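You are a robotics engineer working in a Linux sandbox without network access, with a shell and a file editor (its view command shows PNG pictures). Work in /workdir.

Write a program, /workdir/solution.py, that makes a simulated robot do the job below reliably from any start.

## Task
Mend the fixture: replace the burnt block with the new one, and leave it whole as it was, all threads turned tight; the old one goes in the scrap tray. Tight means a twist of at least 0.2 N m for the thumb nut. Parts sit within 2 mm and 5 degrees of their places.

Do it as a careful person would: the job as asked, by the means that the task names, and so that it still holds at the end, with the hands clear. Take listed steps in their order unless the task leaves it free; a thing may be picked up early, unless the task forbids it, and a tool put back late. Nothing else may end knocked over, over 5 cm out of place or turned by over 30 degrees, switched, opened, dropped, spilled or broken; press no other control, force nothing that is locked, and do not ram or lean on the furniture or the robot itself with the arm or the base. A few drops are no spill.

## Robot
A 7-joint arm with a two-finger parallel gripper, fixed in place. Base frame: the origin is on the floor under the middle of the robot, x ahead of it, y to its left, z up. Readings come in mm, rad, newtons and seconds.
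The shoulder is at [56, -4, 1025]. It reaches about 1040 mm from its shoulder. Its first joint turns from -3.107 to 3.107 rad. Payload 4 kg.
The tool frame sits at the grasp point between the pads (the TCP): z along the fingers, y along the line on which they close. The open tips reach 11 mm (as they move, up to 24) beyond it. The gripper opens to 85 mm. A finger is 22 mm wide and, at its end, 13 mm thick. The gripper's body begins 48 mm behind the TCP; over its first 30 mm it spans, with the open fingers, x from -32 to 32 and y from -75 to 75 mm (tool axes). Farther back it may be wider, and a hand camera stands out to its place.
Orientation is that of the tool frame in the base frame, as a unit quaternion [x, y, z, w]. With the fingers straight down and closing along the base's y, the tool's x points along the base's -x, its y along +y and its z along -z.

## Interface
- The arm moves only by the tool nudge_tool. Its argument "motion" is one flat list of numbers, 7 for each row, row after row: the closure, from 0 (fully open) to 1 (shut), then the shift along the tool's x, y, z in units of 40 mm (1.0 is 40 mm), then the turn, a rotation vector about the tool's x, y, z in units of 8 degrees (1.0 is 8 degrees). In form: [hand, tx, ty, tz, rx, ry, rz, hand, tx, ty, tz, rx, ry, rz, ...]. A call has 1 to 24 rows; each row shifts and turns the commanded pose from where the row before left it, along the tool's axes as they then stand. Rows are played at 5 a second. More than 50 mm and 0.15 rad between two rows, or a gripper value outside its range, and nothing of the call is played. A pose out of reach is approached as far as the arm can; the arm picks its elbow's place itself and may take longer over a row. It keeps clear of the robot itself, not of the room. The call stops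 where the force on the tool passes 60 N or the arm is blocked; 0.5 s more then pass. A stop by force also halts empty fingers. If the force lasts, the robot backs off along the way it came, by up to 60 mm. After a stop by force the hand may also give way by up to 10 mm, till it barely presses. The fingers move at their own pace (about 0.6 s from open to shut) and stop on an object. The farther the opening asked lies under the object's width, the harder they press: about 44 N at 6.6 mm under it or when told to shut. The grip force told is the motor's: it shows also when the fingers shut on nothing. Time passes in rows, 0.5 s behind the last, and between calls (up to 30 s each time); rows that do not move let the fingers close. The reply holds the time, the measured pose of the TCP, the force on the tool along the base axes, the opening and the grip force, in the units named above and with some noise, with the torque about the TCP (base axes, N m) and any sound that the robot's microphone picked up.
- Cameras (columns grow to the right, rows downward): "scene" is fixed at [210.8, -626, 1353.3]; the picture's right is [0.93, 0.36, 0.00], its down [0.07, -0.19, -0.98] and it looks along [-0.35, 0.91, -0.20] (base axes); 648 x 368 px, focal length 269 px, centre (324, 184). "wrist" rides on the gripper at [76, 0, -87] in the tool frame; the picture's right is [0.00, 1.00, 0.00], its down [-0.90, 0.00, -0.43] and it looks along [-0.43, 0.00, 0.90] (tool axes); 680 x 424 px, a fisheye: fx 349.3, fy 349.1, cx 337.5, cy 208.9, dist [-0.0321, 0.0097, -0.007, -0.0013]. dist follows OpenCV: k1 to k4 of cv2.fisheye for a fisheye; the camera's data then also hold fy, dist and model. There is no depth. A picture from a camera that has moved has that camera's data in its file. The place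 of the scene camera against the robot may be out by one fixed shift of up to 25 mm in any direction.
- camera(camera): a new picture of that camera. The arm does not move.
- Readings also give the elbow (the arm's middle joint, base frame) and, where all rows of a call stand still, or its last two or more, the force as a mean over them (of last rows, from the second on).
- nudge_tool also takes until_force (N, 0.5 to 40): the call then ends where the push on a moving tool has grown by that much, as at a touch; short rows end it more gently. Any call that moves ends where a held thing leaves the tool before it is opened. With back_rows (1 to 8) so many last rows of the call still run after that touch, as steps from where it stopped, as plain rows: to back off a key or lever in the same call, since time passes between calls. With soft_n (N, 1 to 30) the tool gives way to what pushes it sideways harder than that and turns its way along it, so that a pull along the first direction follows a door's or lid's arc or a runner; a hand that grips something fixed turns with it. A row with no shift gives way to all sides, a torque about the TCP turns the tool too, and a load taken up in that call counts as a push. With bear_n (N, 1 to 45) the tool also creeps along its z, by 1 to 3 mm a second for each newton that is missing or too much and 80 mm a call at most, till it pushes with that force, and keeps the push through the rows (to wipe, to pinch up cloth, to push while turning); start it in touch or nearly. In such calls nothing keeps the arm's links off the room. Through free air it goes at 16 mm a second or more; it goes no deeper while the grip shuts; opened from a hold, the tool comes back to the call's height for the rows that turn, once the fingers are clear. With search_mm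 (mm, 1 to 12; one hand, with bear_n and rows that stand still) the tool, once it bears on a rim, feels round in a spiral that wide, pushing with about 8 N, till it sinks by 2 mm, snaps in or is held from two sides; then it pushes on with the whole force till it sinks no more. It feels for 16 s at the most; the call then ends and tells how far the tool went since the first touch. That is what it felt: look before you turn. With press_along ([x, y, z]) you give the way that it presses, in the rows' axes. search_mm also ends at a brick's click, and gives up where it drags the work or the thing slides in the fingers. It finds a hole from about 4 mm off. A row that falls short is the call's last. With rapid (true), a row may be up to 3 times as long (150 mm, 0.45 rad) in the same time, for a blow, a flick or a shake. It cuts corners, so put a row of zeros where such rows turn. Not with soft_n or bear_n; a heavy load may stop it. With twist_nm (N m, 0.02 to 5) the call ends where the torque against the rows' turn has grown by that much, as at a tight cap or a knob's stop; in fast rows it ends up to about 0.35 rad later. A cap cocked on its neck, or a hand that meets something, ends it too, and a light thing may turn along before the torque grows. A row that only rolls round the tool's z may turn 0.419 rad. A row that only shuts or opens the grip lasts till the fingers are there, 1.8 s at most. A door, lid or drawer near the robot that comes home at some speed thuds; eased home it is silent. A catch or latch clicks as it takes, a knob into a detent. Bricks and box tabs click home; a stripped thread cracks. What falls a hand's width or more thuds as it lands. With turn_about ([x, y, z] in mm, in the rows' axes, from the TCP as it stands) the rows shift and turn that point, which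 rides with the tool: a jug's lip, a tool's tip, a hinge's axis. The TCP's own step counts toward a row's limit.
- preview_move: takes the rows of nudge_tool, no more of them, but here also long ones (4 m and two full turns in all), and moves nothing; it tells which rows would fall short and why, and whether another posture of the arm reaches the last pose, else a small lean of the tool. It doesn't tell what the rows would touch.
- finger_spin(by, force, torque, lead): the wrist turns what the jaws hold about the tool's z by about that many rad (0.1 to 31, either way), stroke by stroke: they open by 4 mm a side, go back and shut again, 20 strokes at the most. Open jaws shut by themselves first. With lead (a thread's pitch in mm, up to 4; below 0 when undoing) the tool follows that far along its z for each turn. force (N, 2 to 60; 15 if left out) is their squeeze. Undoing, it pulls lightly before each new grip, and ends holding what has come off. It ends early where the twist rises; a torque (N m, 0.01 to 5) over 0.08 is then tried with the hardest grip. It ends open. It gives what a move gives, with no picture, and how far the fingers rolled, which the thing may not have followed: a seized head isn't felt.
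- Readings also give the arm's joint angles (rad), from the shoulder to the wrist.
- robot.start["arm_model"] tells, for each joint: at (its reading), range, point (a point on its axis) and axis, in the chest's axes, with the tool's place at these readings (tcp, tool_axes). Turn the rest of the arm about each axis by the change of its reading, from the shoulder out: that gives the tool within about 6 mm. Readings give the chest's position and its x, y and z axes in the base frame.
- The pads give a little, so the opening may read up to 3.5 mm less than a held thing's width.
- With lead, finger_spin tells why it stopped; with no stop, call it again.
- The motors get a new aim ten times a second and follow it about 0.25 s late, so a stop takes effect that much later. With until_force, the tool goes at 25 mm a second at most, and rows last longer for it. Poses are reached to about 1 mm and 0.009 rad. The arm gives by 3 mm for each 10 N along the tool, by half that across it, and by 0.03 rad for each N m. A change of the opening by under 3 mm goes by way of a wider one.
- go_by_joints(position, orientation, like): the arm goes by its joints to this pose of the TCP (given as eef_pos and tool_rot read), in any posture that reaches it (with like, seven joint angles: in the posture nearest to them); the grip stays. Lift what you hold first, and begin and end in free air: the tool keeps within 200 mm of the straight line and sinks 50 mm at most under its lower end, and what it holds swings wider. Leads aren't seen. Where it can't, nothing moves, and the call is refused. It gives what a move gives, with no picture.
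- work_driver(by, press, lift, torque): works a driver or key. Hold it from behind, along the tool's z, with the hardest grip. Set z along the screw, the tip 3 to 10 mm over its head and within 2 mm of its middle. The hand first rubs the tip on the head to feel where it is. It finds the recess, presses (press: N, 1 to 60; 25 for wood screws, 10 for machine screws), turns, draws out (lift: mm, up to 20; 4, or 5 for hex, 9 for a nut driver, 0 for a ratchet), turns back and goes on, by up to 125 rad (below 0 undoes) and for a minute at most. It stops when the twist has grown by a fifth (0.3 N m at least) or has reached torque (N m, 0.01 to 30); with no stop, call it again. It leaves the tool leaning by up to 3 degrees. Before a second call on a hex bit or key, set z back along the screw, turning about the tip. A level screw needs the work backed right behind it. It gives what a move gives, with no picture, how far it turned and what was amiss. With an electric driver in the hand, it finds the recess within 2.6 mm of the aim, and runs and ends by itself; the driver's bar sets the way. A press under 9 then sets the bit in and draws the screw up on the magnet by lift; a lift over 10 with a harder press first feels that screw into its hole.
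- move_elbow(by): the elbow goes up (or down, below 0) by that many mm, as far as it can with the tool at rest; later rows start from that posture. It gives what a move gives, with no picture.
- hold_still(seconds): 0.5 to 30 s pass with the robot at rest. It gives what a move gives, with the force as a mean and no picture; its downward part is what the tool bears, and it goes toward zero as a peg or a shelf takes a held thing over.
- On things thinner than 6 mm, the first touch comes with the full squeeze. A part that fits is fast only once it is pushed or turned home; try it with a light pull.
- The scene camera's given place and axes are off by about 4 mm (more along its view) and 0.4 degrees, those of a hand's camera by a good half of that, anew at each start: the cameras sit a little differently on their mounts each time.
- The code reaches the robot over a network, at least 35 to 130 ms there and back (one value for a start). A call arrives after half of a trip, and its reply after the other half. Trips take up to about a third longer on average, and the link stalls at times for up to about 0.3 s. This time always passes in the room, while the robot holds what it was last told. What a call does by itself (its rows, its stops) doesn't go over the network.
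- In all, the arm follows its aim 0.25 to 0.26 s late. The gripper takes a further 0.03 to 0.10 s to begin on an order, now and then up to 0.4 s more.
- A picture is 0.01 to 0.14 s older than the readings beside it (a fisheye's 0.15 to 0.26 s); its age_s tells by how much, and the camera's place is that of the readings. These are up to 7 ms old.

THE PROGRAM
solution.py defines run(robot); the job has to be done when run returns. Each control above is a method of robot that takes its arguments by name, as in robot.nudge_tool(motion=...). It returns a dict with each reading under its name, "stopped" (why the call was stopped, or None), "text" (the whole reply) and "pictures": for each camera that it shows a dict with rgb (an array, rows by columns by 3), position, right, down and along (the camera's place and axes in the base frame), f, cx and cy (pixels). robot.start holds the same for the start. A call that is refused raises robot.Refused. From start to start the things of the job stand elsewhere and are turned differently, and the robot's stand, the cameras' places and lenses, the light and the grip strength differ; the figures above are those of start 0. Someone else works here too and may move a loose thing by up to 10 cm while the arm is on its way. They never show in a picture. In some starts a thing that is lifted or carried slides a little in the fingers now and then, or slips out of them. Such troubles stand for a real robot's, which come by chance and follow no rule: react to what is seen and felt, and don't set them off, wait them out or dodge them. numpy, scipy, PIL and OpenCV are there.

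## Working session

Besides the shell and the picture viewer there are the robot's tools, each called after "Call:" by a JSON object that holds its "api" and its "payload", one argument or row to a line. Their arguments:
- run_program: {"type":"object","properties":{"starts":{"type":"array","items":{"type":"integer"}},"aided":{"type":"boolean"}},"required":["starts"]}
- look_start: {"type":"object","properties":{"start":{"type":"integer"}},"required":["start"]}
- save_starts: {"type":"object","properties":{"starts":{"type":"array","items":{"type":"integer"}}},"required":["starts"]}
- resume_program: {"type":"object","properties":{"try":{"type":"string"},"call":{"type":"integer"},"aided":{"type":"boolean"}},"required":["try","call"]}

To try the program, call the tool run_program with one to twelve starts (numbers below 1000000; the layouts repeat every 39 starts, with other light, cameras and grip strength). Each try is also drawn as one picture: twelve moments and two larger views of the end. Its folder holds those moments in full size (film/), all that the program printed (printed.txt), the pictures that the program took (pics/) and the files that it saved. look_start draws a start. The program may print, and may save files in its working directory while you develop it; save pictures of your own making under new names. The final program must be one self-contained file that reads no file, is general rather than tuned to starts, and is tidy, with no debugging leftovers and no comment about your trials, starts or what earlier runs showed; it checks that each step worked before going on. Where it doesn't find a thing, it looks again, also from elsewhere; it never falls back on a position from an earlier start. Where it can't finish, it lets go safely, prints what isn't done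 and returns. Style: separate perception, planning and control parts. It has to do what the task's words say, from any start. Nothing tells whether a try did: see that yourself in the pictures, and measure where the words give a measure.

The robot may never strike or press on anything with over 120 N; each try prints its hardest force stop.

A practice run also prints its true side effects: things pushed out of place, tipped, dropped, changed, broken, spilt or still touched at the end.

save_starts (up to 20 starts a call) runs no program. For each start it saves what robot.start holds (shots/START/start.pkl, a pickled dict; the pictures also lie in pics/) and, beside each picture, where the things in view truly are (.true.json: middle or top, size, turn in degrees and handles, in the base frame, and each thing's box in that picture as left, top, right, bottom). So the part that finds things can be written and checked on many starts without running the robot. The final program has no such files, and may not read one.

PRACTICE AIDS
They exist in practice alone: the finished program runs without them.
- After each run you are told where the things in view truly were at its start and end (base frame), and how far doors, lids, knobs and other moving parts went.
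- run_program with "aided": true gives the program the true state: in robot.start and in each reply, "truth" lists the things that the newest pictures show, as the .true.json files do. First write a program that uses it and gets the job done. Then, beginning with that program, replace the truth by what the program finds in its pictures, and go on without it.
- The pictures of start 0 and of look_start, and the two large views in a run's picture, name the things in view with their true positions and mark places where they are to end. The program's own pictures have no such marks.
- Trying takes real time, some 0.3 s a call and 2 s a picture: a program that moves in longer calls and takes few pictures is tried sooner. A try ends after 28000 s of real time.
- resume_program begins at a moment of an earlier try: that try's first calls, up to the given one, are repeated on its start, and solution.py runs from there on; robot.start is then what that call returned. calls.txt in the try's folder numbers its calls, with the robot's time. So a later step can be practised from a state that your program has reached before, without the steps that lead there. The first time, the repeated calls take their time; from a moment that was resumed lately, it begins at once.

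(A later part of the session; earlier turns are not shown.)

```bash
cd /workdir && ls && wc -l src/* && cat src/60_job.py
```

```text
build.py
dev
dump.py
mont.py
pics
runs
sh.py
shots
shp.py
solution.py
src
start0
vis.py
   71 src/10_geometry.py
  192 src/20_models.py
  178 src/30_perception.py
  190 src/35_parts.py
  228 src/40_planning.py
  152 src/50_control.py
  674 src/60_job.py
 1685 total
# ----------------------------------------------------------------------------------------------
# The job
# ----------------------------------------------------------------------------------------------

GOOD_FIT = 0.55
SURE_ENOUGH, VERY_SURE = {PLATE: 0.5, NEW_BLOCK: 0.35, NUT: 0.3, OLD_BLOCK: 0.25}, 0.6
TRIES = 12
UPRIGHT = 5 * DEG
NUT_GAP = 34.5
SEAT_TWIST, FINAL_TWIST, PROOF_TWIST = 0.18, 0.70, 0.35
SURVEY_LOOKS = ((0, 170, 30, 0), (-110, 90, 5, 0), (0, 90, 0, 0), (0, 80, 60, 25), (80, 80, 35, 25), (80, 90, 5, 0))


class Part:
    """place: where it is taken to be; rest: a flat place kept for it; astray: it may lie in any way."""

    def __init__(self, name, kind):
        self.name, self.kind = name, kind
        self.place, self.rest, self.astray = None, None, False

    def seen_at(self, place):
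        """Takes a new measurement, keeping track of which end and face of the part is which.

        A plate that has tipped onto its edge has turned its top face the way that it went.
        """
        way = place[:2, 3] - self.place[:2, 3] + 30 * self.place[:2, 2]
        if self.kind is PLATE and tilt(place) > 80 * DEG and place[:2, 2] @ way < 0:
            place = turned_over(place)
        self.place = max(equal_places(self.kind, place), key=lambda equal: equal[:3, 0] @ self.place[:3, 0])


class Job:
    def __init__(self, robot):
        self.arm = Arm(robot)
        self.reach = self.arm.reach
        self.fixture = None
        self.nuts = {-1: Part("left thumb nut", NUT), 1: Part("right thumb nut", NUT)}
        self.plate = Part("clamp plate", PLATE)
        self.old_block = Part("burnt block", OLD_BLOCK)
        self.new_block = Part("new block", NEW_BLOCK)
        self.tray = Part("scrap tray", TRAY)
        self.held, self.grip = None, None
        self.failed_grips = []

    def steps(self):
        """The steps of the job in their order, each with what it achieves."""
        steps = [("find the fixture, the new block and the tray", self.survey)]
        steps += [(f"take off the {nut.name}", lambda s=side: self.take_nut_off(s)) for side, nut in self.nuts.items()]
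        steps += [("take off the clamp plate", lambda: self.put(self.plate, self.plate.rest)),
                  ("put the burnt block in the scrap tray", self.scrap),
                  ("put the new block on its pins", lambda: self.put(self.new_block, self.fixture, PIN_TOP)),
                  ("put the clamp plate back", lambda: self.put(self.plate, self.on_fixture(0, 0, PLATE_Z),
                                                                STUD_TOP - PLATE_Z))]
        steps += [(f"screw on the {nut.name}", lambda s=side: self.put_nut_on(s)) for side, nut in self.nuts.items()]
        steps += [(f"tighten the {nut.name}", lambda s=side: self.tighten(s)) for side, nut in self.nuts.items()]
        return steps + [("confirm that all parts are in their places", self.inspect)]

    # Places

    def on_fixture(self, x, y, z):
        return self.fixture @ pose((x, y, z))

    def nut_seat(self, side, rise=0.0):
        return self.on_fixture(side * STUD_X, 0, NUT_Z + rise)

    @property
    def deck(self):
        return self.fixture[2, 3]

    @property
    def bench(self):
        return self.deck - DECK_HEIGHT

    def over_deck(self, place):
        x, y, _ = apply(inverse(self.fixture), place[:3, 3])
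        return DECK[0] < x < DECK[1] and DECK[2] < y < DECK[3]

    def over_tray(self, place, margin=0.0):
        if self.tray.place is None:
            return False
        local = apply(inverse(self.tray.place), place[:3, 3])
        return np.all(np.abs(local[:2]) < np.array(TRAY.outline) / 2 + margin)

    def floor_under(self, place):
        return self.deck if self.over_deck(place) else self.bench + TRAY_FLOOR * self.over_tray(place)

    def clear_height(self):
        """The tool's height at which the fingers and what they hold pass over the fixture."""
        below = FINGER_REACH if self.held is None else max(FINGER_REACH, self.grip[2, 3])
        over = 25 * any(part.astray for part in self.parts())
        return self.deck + NUT_Z + NUT.top + 5 + below + over

    def parts(self):
        return [*self.nuts.values(), self.plate, self.old_block, self.new_block, self.tray]

    def things(self, but=None):
        """The shapes that are known to lie about, with their poses."""
        others = [part for part in self.parts() if part not in (but, self.held) and part.place is not None]
        return [(BARE_FIXTURE, self.fixture)] + [(part.kind.shape, part.place) for part in others]

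    def obstacles(self, but):
        return self.things(but) + [(GROUND, self.fixture)]

    def in_hand(self):
        return [] if self.held is None else [(self.held.kind.shape, self.arm.tool @ self.grip)]

    # Looking

    def look_at(self, point, bearing, height, back=30.0, lean=0.0):
        """A view of the point from above, the tool so far over it and back from it."""
        way = self.reach.outward(point) + bearing
        place = point + height * UP - back * np.array([np.cos(way), np.sin(way), 0])
        self.arm.travel(self.reach.leaned(tool_down(place, way, lean)), self.clear_height())
        return self.arm.look()

    def look_outward(self, azimuth, radius, height):
        place = np.r_[self.reach.shoulder[:2] + radius * np.array([np.cos(azimuth), np.sin(azimuth)]), height]
        now = self.arm.tool
        if now[2, 3] < height - 5:
            self.arm.move(self.reach.leaned(shifted(now, (height - now[2, 3]) * UP)))
        goal = tool_down(place, azimuth, 32 * DEG)
        for _ in range(4):
            swing = wrap(azimuth - self.reach.outward(self.arm.tool[:3, 3]))
            back = swing - np.clip(swing, -60 * DEG, 60 * DEG)
            self.arm.move(level(*self.reach.shoulder, -back) @ shifted(goal, -self.reach.shoulder))
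            if back == 0:
                break
        return self.arm.look()

    def search_fixture(self):
        """Looks round from high up till two views from different places agree on the fixture."""
        height = max(self.arm.tool[2, 3], self.reach.shoulder[2] + 75)
        view = self.arm.look()
        found = find_fixture(view)
        rows, columns = np.nonzero(view.mask(BLUE) * (view.hsv[..., 1] > 0.35))
        if found:
            hint = found[0][:3, 3]
        elif len(rows) > 200:
            hint = view.camera[:3, 3] + 450 * view.ray((np.median(columns), np.median(rows)))
        else:
            hint = self.arm.tool[:3, 3]
        for radius in (430, 330, 530):
            for offset in (0, 35, -35, 70, -70, 105, -105):
                azimuth = np.clip(self.reach.outward(hint) + offset * DEG, -140 * DEG, 140 * DEG)
                for first in find_fixture(self.look_outward(azimuth, radius, height)):
                    azimuth = self.reach.outward(first[:3, 3]) - 10 * DEG
                    view = self.look_outward(azimuth, radius + 20, height)
                    for second in find_fixture(view):
                        if np.linalg.norm(first[:3, 3] - second[:3, 3]) < 12:
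                            return second, view
        raise Unfinished("the fixture was not found")

    def survey(self):
        self.fixture, overview = self.search_fixture()
        for _ in range(3):
            middle = apply(self.fixture, (0, 50, 0))
            views = [self.look_at(middle, bearing * DEG, height, back, lean * DEG)
                     for bearing, height, back, lean in SURVEY_LOOKS]
            self.fixture, self.arm.mount_error, support = calibrate(views, self.fixture)
            note("calibrated", support, self.fixture[:3, 3], heading(self.fixture[:3, 0]) / DEG, self.arm.mount_error[:3, 3], rotvec(self.arm.mount_error) / DEG)
            if support > 0.8:
                break
        else:
            raise Unfinished("the fixture could not be measured")
        for side, nut in self.nuts.items():
            nut.place, nut.rest = self.nut_seat(side), self.on_fixture(side * 36, 90, 0)
        self.plate.place, self.plate.rest = self.on_fixture(0, 0, PLATE_Z), self.on_fixture(0, 50, GUIDE_TOP)
        self.old_block.place = self.fixture
        overview.camera = overview.stated @ self.arm.mount_error
        for part in (self.tray, self.new_block):
            part.place = self.spot(part, overview, self.fixture[:3, 3], 520)
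            if part.place is None:
                self.search(part)
        self.new_block.rest = self.new_block.place

    def spot(self, part, view, middle, radius):
        """The pose at which the view shows the part lying within the radius, or None."""
        kind, others, found = part.kind, self.things(but=part), []
        if kind is TRAY:
            return find_tray(view, self.bench, middle, radius, others + self.in_hand())
        if part.place is not None:
            found.append(fit_resting([view], kind, part.place, others))
            if found[0][1] > 0.8:
                note("spot", part.name, "as expected", found[0][1], self.describe(found[0][0]))
                return found[0][0]
        patches = self.patches(part, [view], [view.mask(kind.colour)], middle, radius)
        found += [fit_resting([view], kind, patch, others) for patch in patches
                  if self.on_floor(part, patch, view) and not self.over_tray(patch, 8)]
        note("spot", part.name, [(round(s, 2), self.describe(p)) for p, s in found])
        place, support = max(found, key=lambda fit: fit[1], default=(None, 0))
        return place if support > GOOD_FIT else None

    def patches(self, part, views, masks, middle, radius):
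        """Where the masks show something like the part, at the height of the bench or of the deck."""
        return [patch for floor in (self.bench, self.deck)
                for patch in colour_patches(views, masks, part.kind, floor, middle, radius)
                if not self.is_twin(part, patch)]

    def is_twin(self, part, place):
        return any(nut is not part and nut.kind is part.kind and apart(nut.place, place) < 18
                   for nut in self.nuts.values())

    def on_floor(self, part, place, view):
        """Whether a place is on the deck, in the tray or on the bench's mat."""
        if abs(self.floor_under(place) - place[2, 3]) > TRAY_FLOOR + 1:
            return False
        around = apply(place, circle((0, 0, 0), max(part.kind.outline) / 2 + 12, 24)[0])
        return self.over_deck(place) or self.over_tray(place) or view.share(TEAL, around) > 0.3

    def wide_views(self, part):
        """Views from over the part's last place, then from all round the fixture, each with its middle."""
        middle = apply(self.fixture, (0, 50, 0))
        looks = [(middle, bearing * DEG, 160, 20, 35 * DEG) for bearing in (-90, 0, 90)]
        looks += [(middle, bearing * DEG, 200, 0, 0) for bearing in (0, -100)]
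        if part.place is not None:
            looks = [(np.r_[part.place[:2, 3], self.deck], 0, 130, 40, 10 * DEG)] + looks
        return ((self.look_at(*look), look[0]) for look in looks)

    def search(self, part):
        """Finds a part that stands upright somewhere on the bench."""
        for view, middle in self.wide_views(part):
            place = self.spot(part, view, middle, 520)
            if place is not None:
                part.place = place
                return
        raise Unfinished(f"the {part.name} was not found")

    def examine(self, part, hint):
        """The pose of a part that lies near the hint in any way, as seen from four sides, or None."""
        self.arm.ask_gap(FULL_GAP)
        middle = np.r_[hint[:2, 3], self.deck]
        bearings = np.array([-135, -45, 45, 135]) * DEG * (1 if self.arm.bearing < 0 else -1)
        views = [self.look_at(middle, bearing, self.clear_height() - self.deck, -10) for bearing in bearings]
        self.follow_nuts(views, but=part)
        return self.make_out(part, views, hint)

    def make_out(self, part, views, hint):
        """The pose that the views make surest for the part, at the hint or at a patch of its colour, or None."""
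        masks = [likeness(view, part.kind, self.fixture) for view in views]
        patches = sorted(self.patches(part, views, masks, hint[:3, 3], 130), key=lambda patch: apart(patch, hint))
        tried, best = [], (None, SURE_ENOUGH[part.kind])
        for patch in [hint, *patches]:
            point = np.r_[patch[:2, 3], self.floor_under(patch) + 12]
            if best[1] < VERY_SURE and len(tried) < 6 and all(np.linalg.norm(point - other) > 12 for other in tried):
                tried.append(point)
                place, sureness = find_lying(views, masks, part.kind, point, self.things(part), self.fixture)
                note("examined", part.name, self.describe(patch), self.describe(place), sureness)
                if sureness > best[1] and not self.is_twin(part, place):
                    best = place, sureness
        return best[0]

    def locate(self, part):
        """Finds a part that has gone astray: near its last place, else wherever its colour shows."""
        def hints():
            yield part.place
            for view, middle in self.wide_views(part):
                patches = self.patches(part, [view], [likeness(view, part.kind, self.fixture)], middle, 400)
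                patches = [patch for patch in patches
                           if apart(patch, part.place) < 250 and self.on_floor(part, patch, view)]
                yield from sorted(patches, key=lambda patch: apart(patch, part.place))[:3]

        part.astray, tried = True, []
        for hint in hints():
            if all(apart(hint, other) > 30 for other in tried):
                tried.append(hint)
                place = self.examine(part, hint)
                if place is not None and apart(place, hint) > 50:
                    place = self.examine(part, place)
                if place is not None:
                    return part.seen_at(place)
        raise Unfinished(f"the {part.name} was not found")

    def loose_nuts(self):
        return [nut for side, nut in self.nuts.items()
                if nut is not self.held and apart(nut.place, self.nut_seat(side)) > 8]

    def follow_nuts(self, views, but=None):
        """Notes where the views show the nuts that lie about, in case they were moved."""
        for nut in self.loose_nuts():
            if nut is not but:
                seen = (self.spot(nut, view, nut.place[:3, 3], 130) for view in views)
                nut.place = next((place for place in seen if place is not None), nut.place)

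    def describe(self, place):  # dev
        local = inverse(self.fixture) @ place  # dev
        return f"({local[0, 3]:.1f},{local[1, 3]:.1f},{local[2, 3]:.1f} yaw {heading(local[:3, 0]) / DEG:.1f} tilt {tilt(local) / DEG:.1f} ends {np.arcsin(local[2, 0]) / DEG:.0f})"  # dev
< truncated lines 310-379 >
...ose((0, 0, -back)) for back in (40, 14))
        arm.travel(self.reach.leaned(far), self.clear_height(), 25)
        if arm.move(near, 4, until_force=6):
            arm.trim(near, 0.5)
            arm.move(way.tool, 2, until_force=6)
        if np.linalg.norm(arm.tool[:3, 3] - way.tool[:3, 3]) > 3:
            raise Stopped(f"the fingers met something beside the {part.name}")
        arm.trim(way.tool, 0.4, 4)
        arm.shut_gently()
        note("pinched", self.describe(arm.tool), arm.gap, arm.reading["grip_force"], arm.reading["wrist_force"])
        if not arm.holds(way.width):
            raise Stopped(f"the {part.name} is not between the fingers")
        self.take(part, inverse(arm.tool) @ way.gripped_place)

    def lay_out(self, part):
        """Sets a pinched part on its flat place so that it drops upright, or at least nearer to that."""
        arm = self.arm
        part.astray = True
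        goal = plan_lay_out(part.kind, self.grip, arm.load, part.rest, self.obstacles(part), self.reach, arm.bearing)
        note("lay out", self.describe(goal), self.describe(goal @ self.grip))
        try:
            if not arm.go_vertically(10, 20, 3):
                raise Stopped(f"the {part.name} did not come up")
            self.withdraw()
            arm.travel(shifted(goal, 15 * UP), self.clear_height(), 20)
            arm.go_vertically(-25, 4, 2)
            note("laid", self.describe(arm.tool @ self.grip), arm.reading["wrist_force"])
        finally:
            self.release()
        arm.move(arm.tool @ pose((0, 0, -40)), 4, until_force=10)

    def check_grip(self):
        """Measures how the part lies in the fingers."""
        before = self.grip  # dev
        self.grip = find_grip(self.arm.look(), self.held.kind, self.grip)
        note("grip", self.held.name, self.grip[:3, 3], self.grip[:3, 3] - before[:3, 3], rotvec(self.grip @ inverse(before)) / DEG)

    def tool_for(self, place):
        """The tool pose that brings the held part to the place: the plate as it was, else with the least turn."""
        def cost(equal):
            bearing = self.reach.bearing(equal @ inverse(self.grip))
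            reversed_plate = self.held is self.plate and equal[:3, 0] @ place[:3, 0] < 0
            return abs(bearing - self.arm.bearing) + 10 * reversed_plate + 100 * (abs(bearing) > BEARING_LIMIT)

        return min(equal_places(self.held.kind, place), key=cost) @ inverse(self.grip)

    def set_down(self, place, entry):
        """Lowers the held part and tells whether it got to the place; pins or studs begin 'entry' over that."""
        arm = self.arm

        def aim(height):
            return self.reach.leaned(self.tool_for(shifted(place, height * UP)))

        def height():
            return (arm.tool @ self.grip)[2, 3] - place[2, 3]

        def lower():
            arm.go_vertically(-height() - 6, 5, 1.5)
            self.check_grip()
            note("lowered", self.describe(arm.tool @ self.grip), arm.reading["wrist_force"])

        arm.travel(aim(max(entry + 12, 16)), self.clear_height(), 25)
        self.check_grip()
        if arm.move(aim(entry + 3), 3, until_force=5) and entry:
            arm.trim(aim(entry + 3), 0.35)
        note("hover", self.describe(arm.tool @ self.grip), arm.reading["wrist_force"])
        lower()
        if entry and height() > 2.2:
            arm.feel_for_hole()
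            note("felt", self.describe(arm.tool @ self.grip), arm.reading["wrist_force"])
            lower()
        return height() < (3.0 if entry else 6.0)

    def release(self):
        """Opens the fingers a little and notes where the part was left."""
        part, self.held, self.arm.load = self.held, None, None
        part.place = self.arm.tool @ self.grip
        self.arm.set_gap(self.arm.gap + 9)

    def withdraw(self):
        """Takes the hand up to the clear height and sets it upright there."""
        arm, now = self.arm, self.arm.tool
        if now[2, 3] < self.clear_height():
            arm.move(self.reach.leaned(shifted(now, (self.clear_height() - now[2, 3]) * UP)), 15)
        upright = self.reach.leaned(tool_down(arm.tool[:3, 3], heading(now[:3, 0])))
        if np.linalg.norm(rotvec(inverse(now) @ upright)) > 15 * DEG:
            arm.move(upright)

    def recover(self):
        """After a step that failed: lets go of what is not held properly, and backs off upward."""
        arm = self.arm
        arm.pause()
        if self.held is not None and not arm.holds(arm.load):
            self.held.astray = True
            self.release()
        elif self.held is None and arm.reading["grip_force"] > 2:
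            arm.set_gap(arm.gap + 9)
        try:
            self.withdraw()
        except Stopped:
            self.recover()

    def persist(self, attempt, failure):
        """Repeats an attempt till it reports success; after a mishap the hand is first taken clear."""
        for _ in range(TRIES):
            try:
                if attempt():
                    return
            except Stopped as mishap:
                note("MISHAP", mishap, self.arm.reading["text"])
                self.recover()
        raise Unfinished(failure)

    def put(self, part, place, entry=0.0):
        """Brings a part to a place and sees that it lies there."""
        def is_there():
            askew = wrap(heading(part.place[:3, 0]) - heading(place[:3, 0]), np.pi) * bool(part.kind.symmetry)
            near = apart(part.place, place) < (1.8 if entry else 6) and abs(part.place[2, 3] - place[2, 3]) < 1.5
            return near and tilt(part.place) < 3 * DEG and abs(askew) < (4 if entry else 8) * DEG

        def attempt():
            if self.held is not part:
                self.find(part)
                if is_there():
                    return True
                self.pick(part)
            if not self.set_down(place, entry):
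                self.make_room(part, place)
                return False
            self.release()
            self.withdraw()
            part.place = level(*part.place[:2, 3], place[2, 3], heading(part.place[:3, 0]))
            seen = self.spot(part, self.arm.look(), place[:3, 3], 130)
            if seen is not None:
                part.seen_at(seen)
            part.astray = seen is None or not is_there()
            return not part.astray

        self.persist(attempt, f"the {part.name} could not be put in its place")
        part.astray = False

    def make_room(self, part, place):
        """After a part would not go down: lays it aside and takes away any nut that is in its way."""
        note("NO ROOM", part.name)
        if place is not part.rest:
            self.withdraw()
            self.set_down(part.rest, 0.0)
        self.release()
        part.astray = True
        self.withdraw()
        self.follow_nuts([self.look_at(place[:3, 3], bearing * DEG, 110) for bearing in (-60, 60)], but=part)
        for nut in self.loose_nuts():
            close = part.kind.shape.distances(apply(inverse(place), nut.place[None, :3, 3])) < 40
            if nut is not part and close and apart(nut.place, nut.rest) > 6:
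                self.put(nut, nut.rest)

    def scrap(self):
        """Lays the burnt block in the tray, wherever that stands by then."""
        block = self.old_block

        def attempt():
            if block.astray and self.scrapped():
                return True
            if self.held is not block:
                self.find(block)
                self.pick(block)
            self.look_for_tray()
            yaw = heading((self.arm.tool @ self.grip)[:3, 0])
            if not self.set_down(level(*block.rest[:3, 3], yaw), 0.0):
                raise Stopped("the burnt block met something over the tray")
            self.release()
            self.withdraw()
            block.astray = not self.scrapped()
            return not block.astray

        self.persist(attempt, "the burnt block could not be laid in the tray")
        block.astray = False

    def scrapped(self):
        """Whether the tray is seen to hold something of the block's size."""
        view = self.look_for_tray()
        note("in the tray", filled_area(view, self.tray.place))
        return filled_area(view, self.tray.place) > 400

    def look_for_tray(self):
        """A view of the tray from above, after following it to where it now stands."""
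        for _ in range(3):
            middle = np.r_[self.tray.place[:2, 3], self.deck]
            view = self.look_at(middle, self.arm.bearing, self.clear_height() - self.deck + 35, 35)
            place = self.spot(self.tray, view, middle, 220)
            note("tray", place is not None and self.describe(place))
            if place is None:
                self.search(self.tray)
                continue
            moved, self.tray.place = apart(place, self.tray.place), place
            self.old_block.rest = shifted(place, TRAY_FLOOR * UP)
            if moved < 25:
                return view
        raise Stopped("the scrap tray could not be made out from near by")

    # The thumb nuts

    def grip_nut(self, side, bearing):
        """Shuts the fingers on a nut on its stud, true to the stud's axis."""
        arm, point = self.arm, apply(self.nuts[side].place, (0, 0, NUT.tips + FINGER_REACH))
        tool = self.reach.leaned(tool_down(point, self.reach.outward(point) + bearing))
        arm.ask_gap(NUT_GAP)
        if apart(arm.tool, tool) > 4 or arm.tool[2, 3] > tool[2, 3] + 8:
            above = shifted(tool, (NUT.top - NUT.tips + 5) * UP)
            arm.travel(above, self.clear_height())
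            arm.trim(above, 0.8)
            if not arm.move(tool, 4, until_force=6):
                raise Stopped("the fingers met something beside the nut")
        else:
            arm.play([arm.row()] + arm.rows_to_roll(self.reach.bearing(tool) - arm.bearing) + [arm.row()])
        arm.trim(tool, 0.6, 4)
        arm.set_gap(0)
        if not arm.holds(NUT.widths[0]):
            raise Stopped(f"the {self.nuts[side].name} is not between the fingers")

    def turn_nut(self, side, angle, step=0.41, press=0.0, **options):
        """Turns the gripped nut, following its thread; tells whether the twist ended the turn."""
        arm, before = self.arm, self.arm.bearing
        rows = [arm.row((0, 0, press))] if press else []
        arm.play(rows + arm.rows_to_roll(angle, angle * PITCH / (2 * np.pi), step), **options)
        rise = self.rise(side) + (arm.bearing - before) * PITCH / (2 * np.pi)
        self.nuts[side].place = self.nut_seat(side, np.clip(rise, 0, THREAD_LENGTH))
        note("turn", round((arm.bearing - before) / DEG), bool(arm.reading["stopped"]), self.describe(arm.tool), arm.reading["wrist_force"], arm.reading["moment"], arm.reading["grip_force"])
        return "torque" in (arm.reading["stopped"] or "")

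    def rise(self, side):
        """How far up its thread a nut is reckoned to be."""
        return self.nuts[side].place[2, 3] - self.nut_seat(side)[2, 3]

    def take_nut_off(self, side):
        nut = self.nuts[side]

        def attempt():
            for _ in range(14):
                self.grip_nut(side, -SWEEP)
                gripped = inverse(self.arm.tool) @ nut.place
                self.turn_nut(side, 2 * SWEEP)
                if self.rise(side) > THREAD_LENGTH - 0.3 and self.arm.go_vertically(4, 4, 1):
                    self.take(nut, squared_up(NUT, gripped))
                    return True
            raise Unfinished(f"the {nut.name} does not come off")

        self.persist(attempt, f"the {nut.name} could not be unscrewed")
        self.put(nut, nut.rest)

    def put_nut_on(self, side):
        nut = self.nuts[side]

        def attempt():
            for _ in range(16):
                self.grip_nut(side, SWEEP)
                press = 1.5 * (self.rise(side) > THREAD_LENGTH - 1.2 * PITCH)
                if self.turn_nut(side, -2 * SWEEP, press=press, twist_nm=SEAT_TWIST) and self.rise(side) < 1.5:
                    return True
            raise Unfinished(f"the {nut.name} does not run down its thread")

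        start = self.nut_seat(side, THREAD_LENGTH)
        self.put(nut, start, STUD_TOP - NUT_Z - THREAD_LENGTH)
        nut.place = start
        self.persist(attempt, f"the {nut.name} could not be screwed on")
        nut.place = self.nut_seat(side)
        self.arm.set_gap(NUT_GAP)

    def tighten(self, side):
        """Turns the nut finger-tight, then proves with a fresh grip that it resists a set twist."""
        def attempt():
            for angle, twist in ((50, FINAL_TWIST), (30, FINAL_TWIST), (20, PROOF_TWIST)):
                self.grip_nut(side, 30 * DEG)
                resisted = self.turn_nut(side, -angle * DEG, 2.5 * DEG, twist_nm=twist)
            return resisted

        self.persist(attempt, f"the {self.nuts[side].name} does not get tight")
        self.arm.set_gap(NUT_GAP)

    def inspect(self):
        """Sees that the burnt block is in the tray, the new one under the plate and the nuts down."""
        self.withdraw()
        self.old_block.astray = True
        self.scrap()
        views = [self.look_at(self.fixture[:3, 3], bearing * DEG, 100, 30, 15 * DEG) for bearing in (-40, 50)]
        seats = [(self.plate, self.on_fixture(0, 0, PLATE_Z))] + [(n, self.nut_seat(s)) for s, n in self.nuts.items()]
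        for part, seat in seats:
            seen, support = fit_pose(views, part.kind.shape, seat, (2, 2, 2, 0.02, 0.02, 0.02), self.things(part))
            note("final", part.name, support, self.describe(seen))
            if support < GOOD_FIT or apart(seen, seat) > 2 or abs(seen[2, 3] - seat[2, 3]) > 2.5:
                raise Unfinished(f"the {part.name} is not seen in its place")
        note("orange", [view.share(ORANGE, apply(self.fixture, circle((0, 0, 19), 7, 16)[0])) for view in views])
        if max(view.share(ORANGE, apply(self.fixture, circle((0, 0, 19), 7, 16)[0])) for view in views) < 0.5:
            raise Unfinished("the new block is not seen in the plate's window")

    def let_go(self):
        """Sets down whatever is held where the hand is, and takes the hand away."""
        arm = self.arm
        width, arm.load = arm.load, None
        if self.held is not None and arm.holds(width):
            arm.go_vertically(self.bench - 3 - (arm.tool @ self.grip)[2, 3], 4, 2)
        self.held = None
        arm.set_gap(min(arm.gap + 9, FULL_GAP))
        if self.fixture is not None:
            self.withdraw()


def run(robot):
    job = Job(robot)
    steps = job.steps()
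    for index, (_, step) in enumerate(steps):
        note("STEP", steps[index][0], job.arm.reading["t"])
        try:
            step()
        except (Unfinished, robot.Refused) as trouble:
            job.let_go()
            print(f"Stopped: {trouble}. Not done: {'; '.join(name for name, _ in steps[index:])}.")
            return
    print("The fixture is mended.")
```

```bash
cd /workdir && cat src/35_parts.py src/40_planning.py
```

```text
def outline_kernel(outline, yaw, scale):
    """A filter that rewards colour inside a turned rectangle and punishes it in a band round it."""
    half, band = np.array(outline) / 2, 9.0
    reach = int(np.linalg.norm(half + band) / scale) + 1
    x, y = np.meshgrid(*[np.arange(-reach, reach + 1) * scale] * 2)
    beyond = np.maximum(np.abs(x * np.cos(yaw) + y * np.sin(yaw)) - half[0],
                        np.abs(y * np.cos(yaw) - x * np.sin(yaw)) - half[1])
    inner, outer = beyond < 0, (beyond > 3) & (beyond < band)
    return (inner / inner.sum() - 0.7 * outer / outer.sum()).astype(np.float32)


def colour_patches(views, masks, kind, floor, middle, radius):
    """Level poses on the floor, near the middle, where the views' masks have a patch of the kind's outline."""
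    scale = 3.0 if kind is TRAY else 1.5
    steps = np.arange(-radius, radius + 1, scale)
    x, y = np.meshgrid(middle[0] + steps, middle[1] + steps)
    top_view = np.zeros(x.shape, np.float32)
    for view, mask in zip(views, masks):
        pixels = view.project(np.dstack([x, y, np.full_like(x, floor + kind.seen_at)]))
        top_view += sample(mask, pixels) * view.inside(pixels) / len(views)
    yaws = np.arange(0, max(kind.symmetry, 0.01), 7.5 * DEG)
    scores = np.array([cv2.filter2D(top_view, -1, outline_kernel(kind.outline, yaw, scale),
                                    borderType=cv2.BORDER_CONSTANT) for yaw in yaws])
    best, found = scores.max(0), []
    while best.max() > 0.35 and len(found) < 4:
        at = np.unravel_index(best.argmax(), best.shape)
        found.append(level(x[at], y[at], floor, yaws[scores[:, at[0], at[1]].argmax()]))
        best[np.hypot(x - x[at], y - y[at]) < 0.8 * min(kind.outline)] = 0
    return found


def find_tray(view, floor, middle, radius, things):
    """The tray's pose: a yellow patch of its size that is yellow all along the inside of its rim."""
    inner = np.vstack([edge[0] for edge in rectangle(-48, 48, -62, 62, TRAY_RIM, 8)])
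    patches = colour_patches([view], [view.mask(YELLOW)], TRAY, floor, middle, radius)
    return next((patch for patch in patches if view.share(YELLOW, apply(patch, inner), things) > 0.85), None)


def filled_area(view, tray):
    """How many square mm of the tray's floor a dark thing covers."""
    points = np.array([(x, y, TRAY_FLOOR + 8) for x in range(-50, 51, 2) for y in range(-64, 65, 2)])
    points = apply(tray, points)
    return 4 * view.sees(points).sum() * (1 - view.share(YELLOW, points))


def fit_resting(views, kind, guess, others=()):
    """The best pose near a guess that keeps its height and slope, and its edge support."""
    doubt = (4, 4, 0.3, 0.003, 0.003, 0.1 if kind.symmetry else 1e-4)
    starts = [(0, 0), (2.5, 0), (-2.5, 0), (0, 2.5), (0, -2.5)]
    fits = [fit_pose(views, kind.shape, shifted(guess, (x, y, 0)), doubt, others) for x, y in starts]
    return max(fits, key=lambda fit: fit[1])


def ground_points(view, height):
    """Where the ray of every fourth pixel meets a level plane, as rows by columns by 3."""
    rows, columns = view.rgb.shape[:2]
    rays, eye = view.ray(np.dstack(np.meshgrid(np.arange(2, columns, 4), np.arange(2, rows, 4)))), view.camera[:3, 3]
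    return eye + rays * (height - eye[2]) / np.minimum(rays[..., 2:], -0.1)


def beyond_bench(view, bench):
    """A mask of what is seen outside the outline of the bench's mat."""
    points = ground_points(view, bench)[..., :2]
    mat = cv2.erode(view.mask(TEAL), np.ones((7, 7)))[2::4, 2::4] > 0
    if mat.sum() < 200:
        return np.zeros(view.rgb.shape[:2], bool)
    sides = ConvexHull(points[mat]).equations
    return cv2.resize((points @ sides[:, :2].T + sides[:, 2]).max(2), view.rgb.shape[1::-1]) > 5


def likeness(view, kind, fixture):
    """A mask of the kind's colour, lit or shaded; a half where it may be the ring or the floor, or is too dark."""
    hue, saturation, (_, brightest) = kind.colour
    lemon = view.mask(LEMON)
    tray = lemon * cv2.dilate(cv2.erode(lemon, np.ones((41, 41))), np.ones((141, 141)))
    mask = view.mask((hue, saturation, (0, brightest))) * (1 - tray)
    outline = view.project(apply(fixture, circle(RING, 23, 24)[0]))
    on_ring = cv2.fillConvexPoly(np.zeros(mask.shape, np.uint8), np.int32(outline.round()), 1) > 0
    mask[on_ring | beyond_bench(view, fixture[2, 3] - DECK_HEIGHT)] *= 0.5
    return np.where(view.hsv[..., 2] < 0.09, 0.5, mask).astype(np.float32)


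def evidence(view, mask, height, others):
    """A picture that is 1 on the mask, -1 off it and 0 where that height is hidden."""
    points = ground_points(view, height)
    seen = view.sees(points.reshape(-1, 3), others).reshape(points.shape[:2])
    return cv2.GaussianBlur((2 * mask - 1) * cv2.resize(seen.astype(np.float32), mask.shape[::-1]), (0, 0), 1.5)


def edge_field(view):
    """For each pixel a vector as long as an edge near it is clear, at twice the angle of its normal."""
    across, down = (cv2.Sobel(view.rgb, cv2.CV_32F, k, 1 - k) / 4 for k in (1, 0))
    field = np.dstack([(across ** 2 - down ** 2).sum(2), (2 * across * down).sum(2)])
    strength = (across ** 2 + down ** 2).sum(2, keepdims=True) + (2 * EDGE_CONTRAST) ** 2
    return cv2.GaussianBlur(field / strength, (0, 0), 2.0)


def has_colour(kind, points, normals_up):
    """Which points of a part's skin are sure to show its colour.

    The plate's steep faces mirror what is round them, and a nut's underside is of brass.
    """
    return ((normals_up > 0.5) | (kind is not PLATE)) & ((points[:, 2] > 2.5) | (kind is not NUT))


def outline_poses(views, masks, kind, near, others):
    """Poses of any slope near a point that suit the views' masks and edges, best first."""
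    chance, middle = np.random.default_rng(0), kind.skin.mean(0)
    some, few = chance.choice(len(kind.skin), 250), chance.choice(len(kind.shape.points), 100)
    pictures = [evidence(view, mask, near[2], others) for view, mask in zip(views, masks)]
    fields = [edge_field(view) for view in views]

    def scores(places, turns):
        axes = turns.as_matrix().transpose(0, 2, 1)
        spots, faces = (kind.skin[some] - middle) @ axes + places[:, None], kind.normals[some] @ axes
        edges, ways = (kind.shape.points[few] - middle) @ axes + places[:, None], kind.shape.tangents[few] @ axes
        least, total = np.where(has_colour(kind, kind.skin[some], faces[..., 2]), -1.0, -0.1), 0
        for view, picture, field in zip(views, pictures, fields):
            area = (faces @ unit(view.camera[:3, 3] - places)[:, :, None])[..., 0].clip(0)
            total += (np.maximum(sample(picture, view.project(spots)), least) * area).mean(1)
            pixels = view.project(edges)
            x, y = np.moveaxis(unit(view.project(edges + ways) - pixels), -1, 0)
            total += (sample(field, pixels) * np.dstack([y * y - x * x, -2 * x * y])).sum(2).mean(1)
        return total

    places = near + chance.normal(0, 8, (4000, 3))
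    angles = chance.uniform(-np.pi, np.pi, (4000, 3)) * (1, 0.05 if kind is PLATE else 0.5, 1)
    turns = Rotation.from_euler("xyz", angles)
    kept = np.argsort(-scores(places, turns))[:40]
    for stride in np.geomspace(1, 0.05, 16):
        parents = np.repeat(kept, 24)
        strides = stride * np.tile(np.linspace(0, 1, 24), len(kept))[:, None]
        places = places[parents] + 6 * strides * chance.normal(size=(len(parents), 3))
        swings = strides * chance.normal(size=(len(parents), 3)) * (0.5, *[12 / kind.outline[0]] * 2)
        turns = turns[parents] * Rotation.from_rotvec(swings)
        marks = scores(places, turns)
        kept = marks.reshape(-1, 24).argmax(1) + 24 * np.arange(len(kept))
    return [pose(places[i], turns[i].as_matrix()) @ pose(-middle) for i in kept[np.argsort(-marks[kept])]]


def colour_cover(views, masks, kind, place, others):
    """The share of a part's skin in sight that shows its colour, if the part has this pose."""
    points = apply(place, kind.skin[has_colour(kind, kind.skin, kind.normals @ place[2, :3])][::5])
    shown = [sample(mask, view.project(points[None]))[0][view.sees(points, [(kind.shape, place), *others])]
             for view, mask in zip(views, masks)]
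    return np.concatenate([*shown, np.zeros(20)]).mean()


def find_lying(views, masks, kind, near, others, fixture):
    """The pose of a part that lies near a point in any way at all, and how sure that is, from 0 to 1."""
    found = []
    for start in outline_poses(views, masks, kind, near, others)[:8]:
        place, support = fit_pose(views, kind.shape, start, (2, 2, 2, 0.06, 0.06, 0.06), others)
        sunk = -GROUND.distances(apply(inverse(fixture) @ place, kind.skin)).min()
        cover = colour_cover(views, masks, kind, place, others)
        found.append((place, support * cover * (sunk < 4), support, cover, sunk))
    place, sureness, *rest = max(found, key=lambda fit: fit[1])
    note("lying", sureness, round(tilt(place) / DEG), np.array(rest))
    return turned_over(place) if kind is PLATE and tilt(place) > np.pi / 2 else place, sureness


def slid(grip, x):
    """A held part's pose in the tool frame after a shift and a turn about the middle of the grip."""
    middle = pose((0, 0, FINGER_REACH - 6))
    return middle @ nudged(inverse(middle) @ grip, np.array(x, float))


def fit_held(view, kind, grip, reaches=(4, 3, 2, 2)):
    """The held part's pose in the tool frame, near the given one, and its edge support."""
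    doubt = np.array([0.6, 0.5, 3.0, 0.005, 0.02, 0.01])
    x, support = fit_edges([view], kind.shape, lambda x, v: inverse(v.camera) @ v.tool @ slid(grip, x),
                           doubt, reaches)
    return slid(grip, x), support


def find_grip(view, kind, grip):
    """The pose to which a held part has slid or swung between the pads."""
    def best(starts):
        return max((fit_held(view, kind, start) for start in starts), key=lambda fit: fit[1])

    found = best(slid(grip, (0, 0, z, 0, 0, 0)) for z in (0, 2, -2, 4, 6, 8))
    if found[1] > 0.7:
        return found[0]
    starts = [slid(grip, (x, 0, z, 0, swing * DEG, 0))
              for x in range(-8, 9, 2) for z in (-3, 0, 3, 6, 9, 12) for swing in range(-30, 31, 6)]
    starts.sort(key=lambda start: -fit_held(view, kind, start, (3,))[1])
    wider = best(starts[:8])
    return wider[0] if wider[1] > found[1] + 0.12 else found[0]


# ----------------------------------------------------------------------------------------------
# Planning
# ----------------------------------------------------------------------------------------------

SWEEP = 135 * DEG
BEARING_LIMIT = 150 * DEG
LEAN_RANGE, ROLL_LIMIT = (-25 * DEG, 50 * DEG), 25 * DEG


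def tool_down(place, camera_heading, lean=0.0):
    """The tool pointing down, its camera on the side given; with lean the fingers swing that way."""
    return level(*place, camera_heading) @ pose(turn=(np.pi, 0, 0)) @ pose(turn=(0, lean, 0))


def slanted(place, camera_heading, lean, roll):
    """The tool leaned and also rolled, so that one finger comes lower than the other."""
    return tool_down(place, camera_heading) @ pose(turn=(roll, 0, 0)) @ pose(turn=(0, lean, 0))


SLANTS = np.array([slanted((0, 0, 0), 0, lean, roll) for lean in np.linspace(*LEAN_RANGE, 16)
                   for roll in np.linspace(-ROLL_LIMIT, ROLL_LIMIT, 11)])


class Reach:
    """Which poses the arm can take, judged from its model."""

    def __init__(self, start):
        model = start["arm_model"]
        joints = np.array(model["point"])
        self.shoulder = np.array(start["chest position"]) + [*joints[0, :2], joints[1, 2]]
        self.length = np.linalg.norm(joints[3] - joints[1]) + np.linalg.norm(joints[5] - joints[3]) - 8
        self.hand = np.linalg.norm(joints[5] - model["tcp"])

    def outward(self, place):
        return heading(place - self.shoulder)

    def bearing(self, tool):
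        """Where the camera stands, counted from straight outward; the wrist ends near a half turn."""
        return wrap(heading(tool[:3, 0]) - self.outward(tool[:3, 3]))

    def allows(self, tool):
        return np.linalg.norm(apply(tool, (0, 0, -self.hand)) - self.shoulder) <= self.length

    def is_easy(self, tool):
        """Whether a slanted pose is well within what the wrist and the elbow can do."""
        span = np.linalg.norm(apply(tool, (0, 0, -self.hand)) - self.shoulder)
        pointing = tool[:2, 2] @ unit((tool[:3, 3] - self.shoulder)[:2])
        return 330 < span < self.length - 5 and pointing > -0.3 and abs(self.bearing(tool)) < SWEEP

    def leaned(self, tool):
        """The pose, leaned toward the robot about the fingertips as far as the reach demands."""
        tips = apply(tool, (0, 0, FINGER_REACH))
        axis = unit(np.cross(tips - self.shoulder, UP))
        for angle in np.arange(0, 45, 0.5) * DEG:
            turned = pose(tips, axis * angle) @ shifted(tool, -tips)
            if self.allows(turned):
                break
        return turned


def grasps(kind, place, floor, reach, bearing):
    """The ways to grip a part as (tool pose, width), with the bearing to aim for if it is round."""
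    tips = max(place[2, 3] + kind.tips, floor + 1.5)
    point = np.r_[apply(place, (0, 0, max(kind.tips, 0) + 3))[:2], tips + FINGER_REACH]
    if not kind.symmetry:
        ways = [(reach.outward(point) + bearing + k * 15 * DEG, kind.widths[0]) for k in range(-6, 7)]
    else:
        ways = [(heading(place[:3, 0]) + k * np.pi / 2 + half, width)
                for k, width in enumerate(kind.widths) for half in (0, np.pi)]
    tools = [(tool_down(point, way), width) for way, width in ways]
    return [(reach.leaned(tool), width) for tool, width in tools if abs(reach.bearing(tool)) < BEARING_LIMIT]


def outside_of_hand():
    """Points on the outside of the hand's half at y > 0: those that move with the finger, and the others."""
    x, y, back = np.meshgrid(np.linspace(-1, 1, 5), np.linspace(0, 1, 4), np.arange(0, 31, 5))
    outer = (np.abs(x) == 1) | (y % 1 == 0) | (back == 0)
    thickness = FINGER_THICKNESS + 0.12 * back
    finger = np.stack([x * FINGER_WIDTH / 2, y * thickness, FINGER_REACH - back], axis=-1)[outer]
    links = [(x, y, FINGER_REACH - back) for x in (-17, 0, 17)
             for y, back in ((22, 32), (8, 42), (32, 42), (14, 56), (40, 56))]
    body = [(x, y, z) for x in (-36, 36) for y in range(6, 80, 14) for z in (-46, -62, -80)]
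    body += [(106, y, -70) for y in (0, 16, 32)]
    body += [point for z in (-100, -120, -140) for point in circle((0, 0, z), 54, 20)[0][:10]]
    return np.vstack([finger, links]), np.array(body)


FINGER_POINTS, BODY_POINTS = outside_of_hand()


def hand_points(gap):
    """Points on the outside of the hand at this opening, in the tool frame."""
    half = np.vstack([FINGER_POINTS + (0, gap / 2, 0), BODY_POINTS])
    return np.vstack([half, half * (1, -1, 1)])


def finger_room(tool, gap, obstacles):
    """The least distance, up to 10 mm, from the hand at this opening to the obstacles."""
    points = hand_points(gap)
    return min(10, *(shape.distances(apply(inverse(place) @ tool, points)).min() for shape, place in obstacles))


def is_among(tool, others):
    """Whether the fingers would stand about as they do in one of the other tool poses."""
    tips = pose((0, 0, FINGER_REACH))
    changes = [inverse(other @ tips) @ tool @ tips for other in others]
    return any(np.linalg.norm(change[:3, 3]) < 5 and min(abs(change[1, 1]), change[2, 2]) > 0.98 for change in changes)


Pinch = namedtuple("Pinch", "cost tool opening width gripped_place")


def contact(kind, grip):
    """How the pads meet a part that has this pose in the tool frame.

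    Gives the middle and the width of what is between them, how far within their edges they
    touch it, and the angle by which the two touches are askew.
    """
    points = apply(grip, kind.skin)
    insets = np.minimum(FINGER_WIDTH / 2 - np.abs(points[:, 0]), FINGER_REACH - points[:, 2])
    points, insets = points[insets > -1.5], insets[insets > -1.5]
    if len(points) < 50:
        return 0.0, 0.0, -10.0, 0.0
    ends = points[:, 1].min(), points[:, 1].max()
    touches = [np.abs(points[:, 1] - end) < 0.7 for end in ends]
    skew = np.arccos(unit(points[touches[1]].mean(0) - points[touches[0]].mean(0))[1])
    return np.mean(ends), np.ptp(ends), min(insets[touch].max() for touch in touches), skew


def righting(kind, grip, width):
    """The slanted tool that lets a held part go best, and by how much that is then still too steep."""
    ups = SLANTS[:, 2, :3].T
    overhang = (apply(grip, kind.skin[::20]) @ ups).min(0) - (hand_points(width + 9)[::3] @ ups).min(0)
    steep = np.maximum(np.arccos(np.clip(grip[:3, 2] @ ups, -1, 1)) - kind.settles, 0)
    best = np.argmin(steep + 0.2 * np.arccos(-ups[2].clip(-1, 1)) + 0.1 * np.maximum(overhang - 5, 0))
    return SLANTS[best], steep[best]


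def plan_pinch(kind, place, obstacles, reach, failed, spare=8.0):
    """The best Pinch for a part that the usual grip does not suit, or None."""
    def judge(choice):
        spoke, aligned, lean, along, depth = choice
        spoke = np.round(spoke / (np.pi / 2)) * np.pi / 2 if kind.symmetry else spoke
        axis = place[:3, :3] @ (np.cos(spoke), np.sin(spoke), 0)
        roll = np.clip(-np.arcsin(np.clip(axis[2], -1, 1)) * min(aligned, 1), -ROLL_LIMIT, ROLL_LIMIT)
        tool = slanted(middle, heading(axis) + np.pi / 2, lean, roll) @ pose((along, 0, depth - FINGER_REACH))
        centre, width, inset, skew = contact(kind, inverse(tool) @ place)
        tool = tool @ pose((0, centre, 0))
        if inset < -1 or width > 60 or not reach.is_easy(tool) or is_among(tool, failed):
            return 1e3, choice, None
        room = min(finger_room(tool, gap, obstacles) for gap in (width, width + spare))
        lack = max(0.4 - room, 0) + max(1.5 - inset, 0) + max(skew / DEG - 24, 0) / 4
        cost = 8 * righting(kind, inverse(tool) @ place, width)[1] + 6 * skew + 1.5 * np.arccos(-tool[2, 2])
        cost += 5 * lack + 0.1 * abs(along) - min(inset, 5) - 1.5 * min(room, 2)
        return cost, choice, None if lack else Pinch(cost, tool, width + spare, width, place)

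    chance, middle = np.random.default_rng(0), apply(place, kind.skin.mean(0))
    obstacles = [(shape, at) for shape, at in obstacles if shape.distances(apply(inverse(at), [middle])) < 150]
    low = np.array([0, 0, LEAN_RANGE[0], -kind.outline[0] / 2, -8])
    high = np.array([2 * np.pi, 2, LEAN_RANGE[1], kind.outline[0] / 2, 20])
    ways = sorted(map(judge, chance.uniform(low, high, (2000, 5))), key=lambda way: way[0])[:10]
    for stride in np.geomspace(0.12, 0.01, 8):
        broods = [np.clip(chance.normal(way[1], stride * (high - low), (25, 5)), low, high) for way in ways]
        ways = [min([way, *map(judge, brood)], key=lambda way: way[0]) for way, brood in zip(ways, broods)]
    note("pinches", " ".join(f"{w[0]:.1f}{'x' * (w[2] is None)}" for w in ways))
    return cheapest(way[2] for way in ways)


def cheapest(pinches):
    return min(filter(None, pinches), key=lambda pinch: pinch.cost, default=None)


def plan_upending(place, obstacles, reach, failed):
    """For a steeply leaning plate: a Pinch whose closing stands it on its low edge, or None."""
    side = -np.sign(place[2, 1])
    pivot = apply(place, (0, side * 18, 0))
    stood = level(*pivot, heading(place[:3, 0])) @ pose(turn=(-side * np.pi / 2, 0, 0)) @ pose((0, -side * 18, 0))
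    high_corner = apply(place, (0, -side * 18, 0))
    opening = 2 * np.hypot(*(high_corner - pivot)[:2]) + 18
    tools = [tool_down(np.r_[apply(stood, (along, 0, 4))[:2], high_corner[2] - depth + FINGER_REACH],
                       heading(place[:3, 0]) + half)
             for along in sorted(range(-36, 37, 2), key=abs) for depth in (12, 9, 6) for half in (0, np.pi)]
    for tool in tools:
        room = min(finger_room(tool, gap, obstacles) for gap in np.linspace(8, opening, 6))
        if room > 1.5 and reach.is_easy(tool) and not is_among(tool, failed):
            return Pinch(0.0, tool, opening, PLATE.top, stood)
    return None


def plan_plate_pinch(place, obstacles, reach, failed):
    """A Pinch that upends the plate, spans it, or takes a rail with one finger's corner in the window."""
    upending = plan_upending(place, obstacles, reach, failed) if tilt(place) > 42 * DEG else None
    if upending:
        return upending
    rails = [plan_pinch(RAIL, equal, obstacles + [(BESIDE_RAIL, equal)], reach, failed, 3.5)
             for equal in equal_places(PLATE, place)]
    rails = [rail._replace(gripped_place=place) for rail in rails if rail]
    return cheapest([plan_pinch(PLATE, place, obstacles, reach, failed), *rails])


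def plan_lay_out(kind, grip, width, rest, obstacles, reach, bearing):
    """The tool pose that brings a pinched part to a flat place, as upright as may be."""
    tool = righting(kind, grip, width)[0]
    points = apply(tool @ grip, kind.skin)
    tool = shifted(tool, -np.r_[points[:, :2].mean(0), points[:, 2].min()])
    lengthwise = heading((tool @ grip)[:3, 0])
    spots = [rest] if kind is not NEW_BLOCK else [shifted(rest, shift) for shift in circle((0, 0, 0), 15, 6)[0]]
    tools = [spot @ level(0, 0, 0, yaw * DEG - lengthwise) @ tool
             for spot in spots for yaw in range(0, 360, 180 if kind is PLATE else 15)]
    thrift = 4.0 if kind is PLATE else 0.5
    return max(tools, key=lambda way: 30 * reach.is_easy(way) - thrift * abs(reach.bearing(way) - bearing)
               + finger_room(shifted(way, 6 * UP), width + 9, obstacles))


def squared_up(kind, grip):
    """A part's pose in the tool frame once the pads have brought it to their middle and their planes."""
    across = grip[1, :3] * (np.abs(grip[1, :3]) == np.abs(grip[1, :3]).max() if kind.symmetry else [1, 1, 0])
    turn = np.cross(grip[:3, :3] @ unit(across), (0, 1, 0))
    grip = slid(grip, (0, 0, 0, *turn))
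    return shifted(grip, (0, -apply(grip, (0, 0, kind.top / 2))[1], 0))


def equal_places(kind, place):
    """The poses in which a part looks and works as it does in this one."""
    step = kind.symmetry or 10 * DEG
    return [place @ level(0, 0, 0, yaw) for yaw in np.arange(0, 2 * np.pi - 0.01, step)]
```

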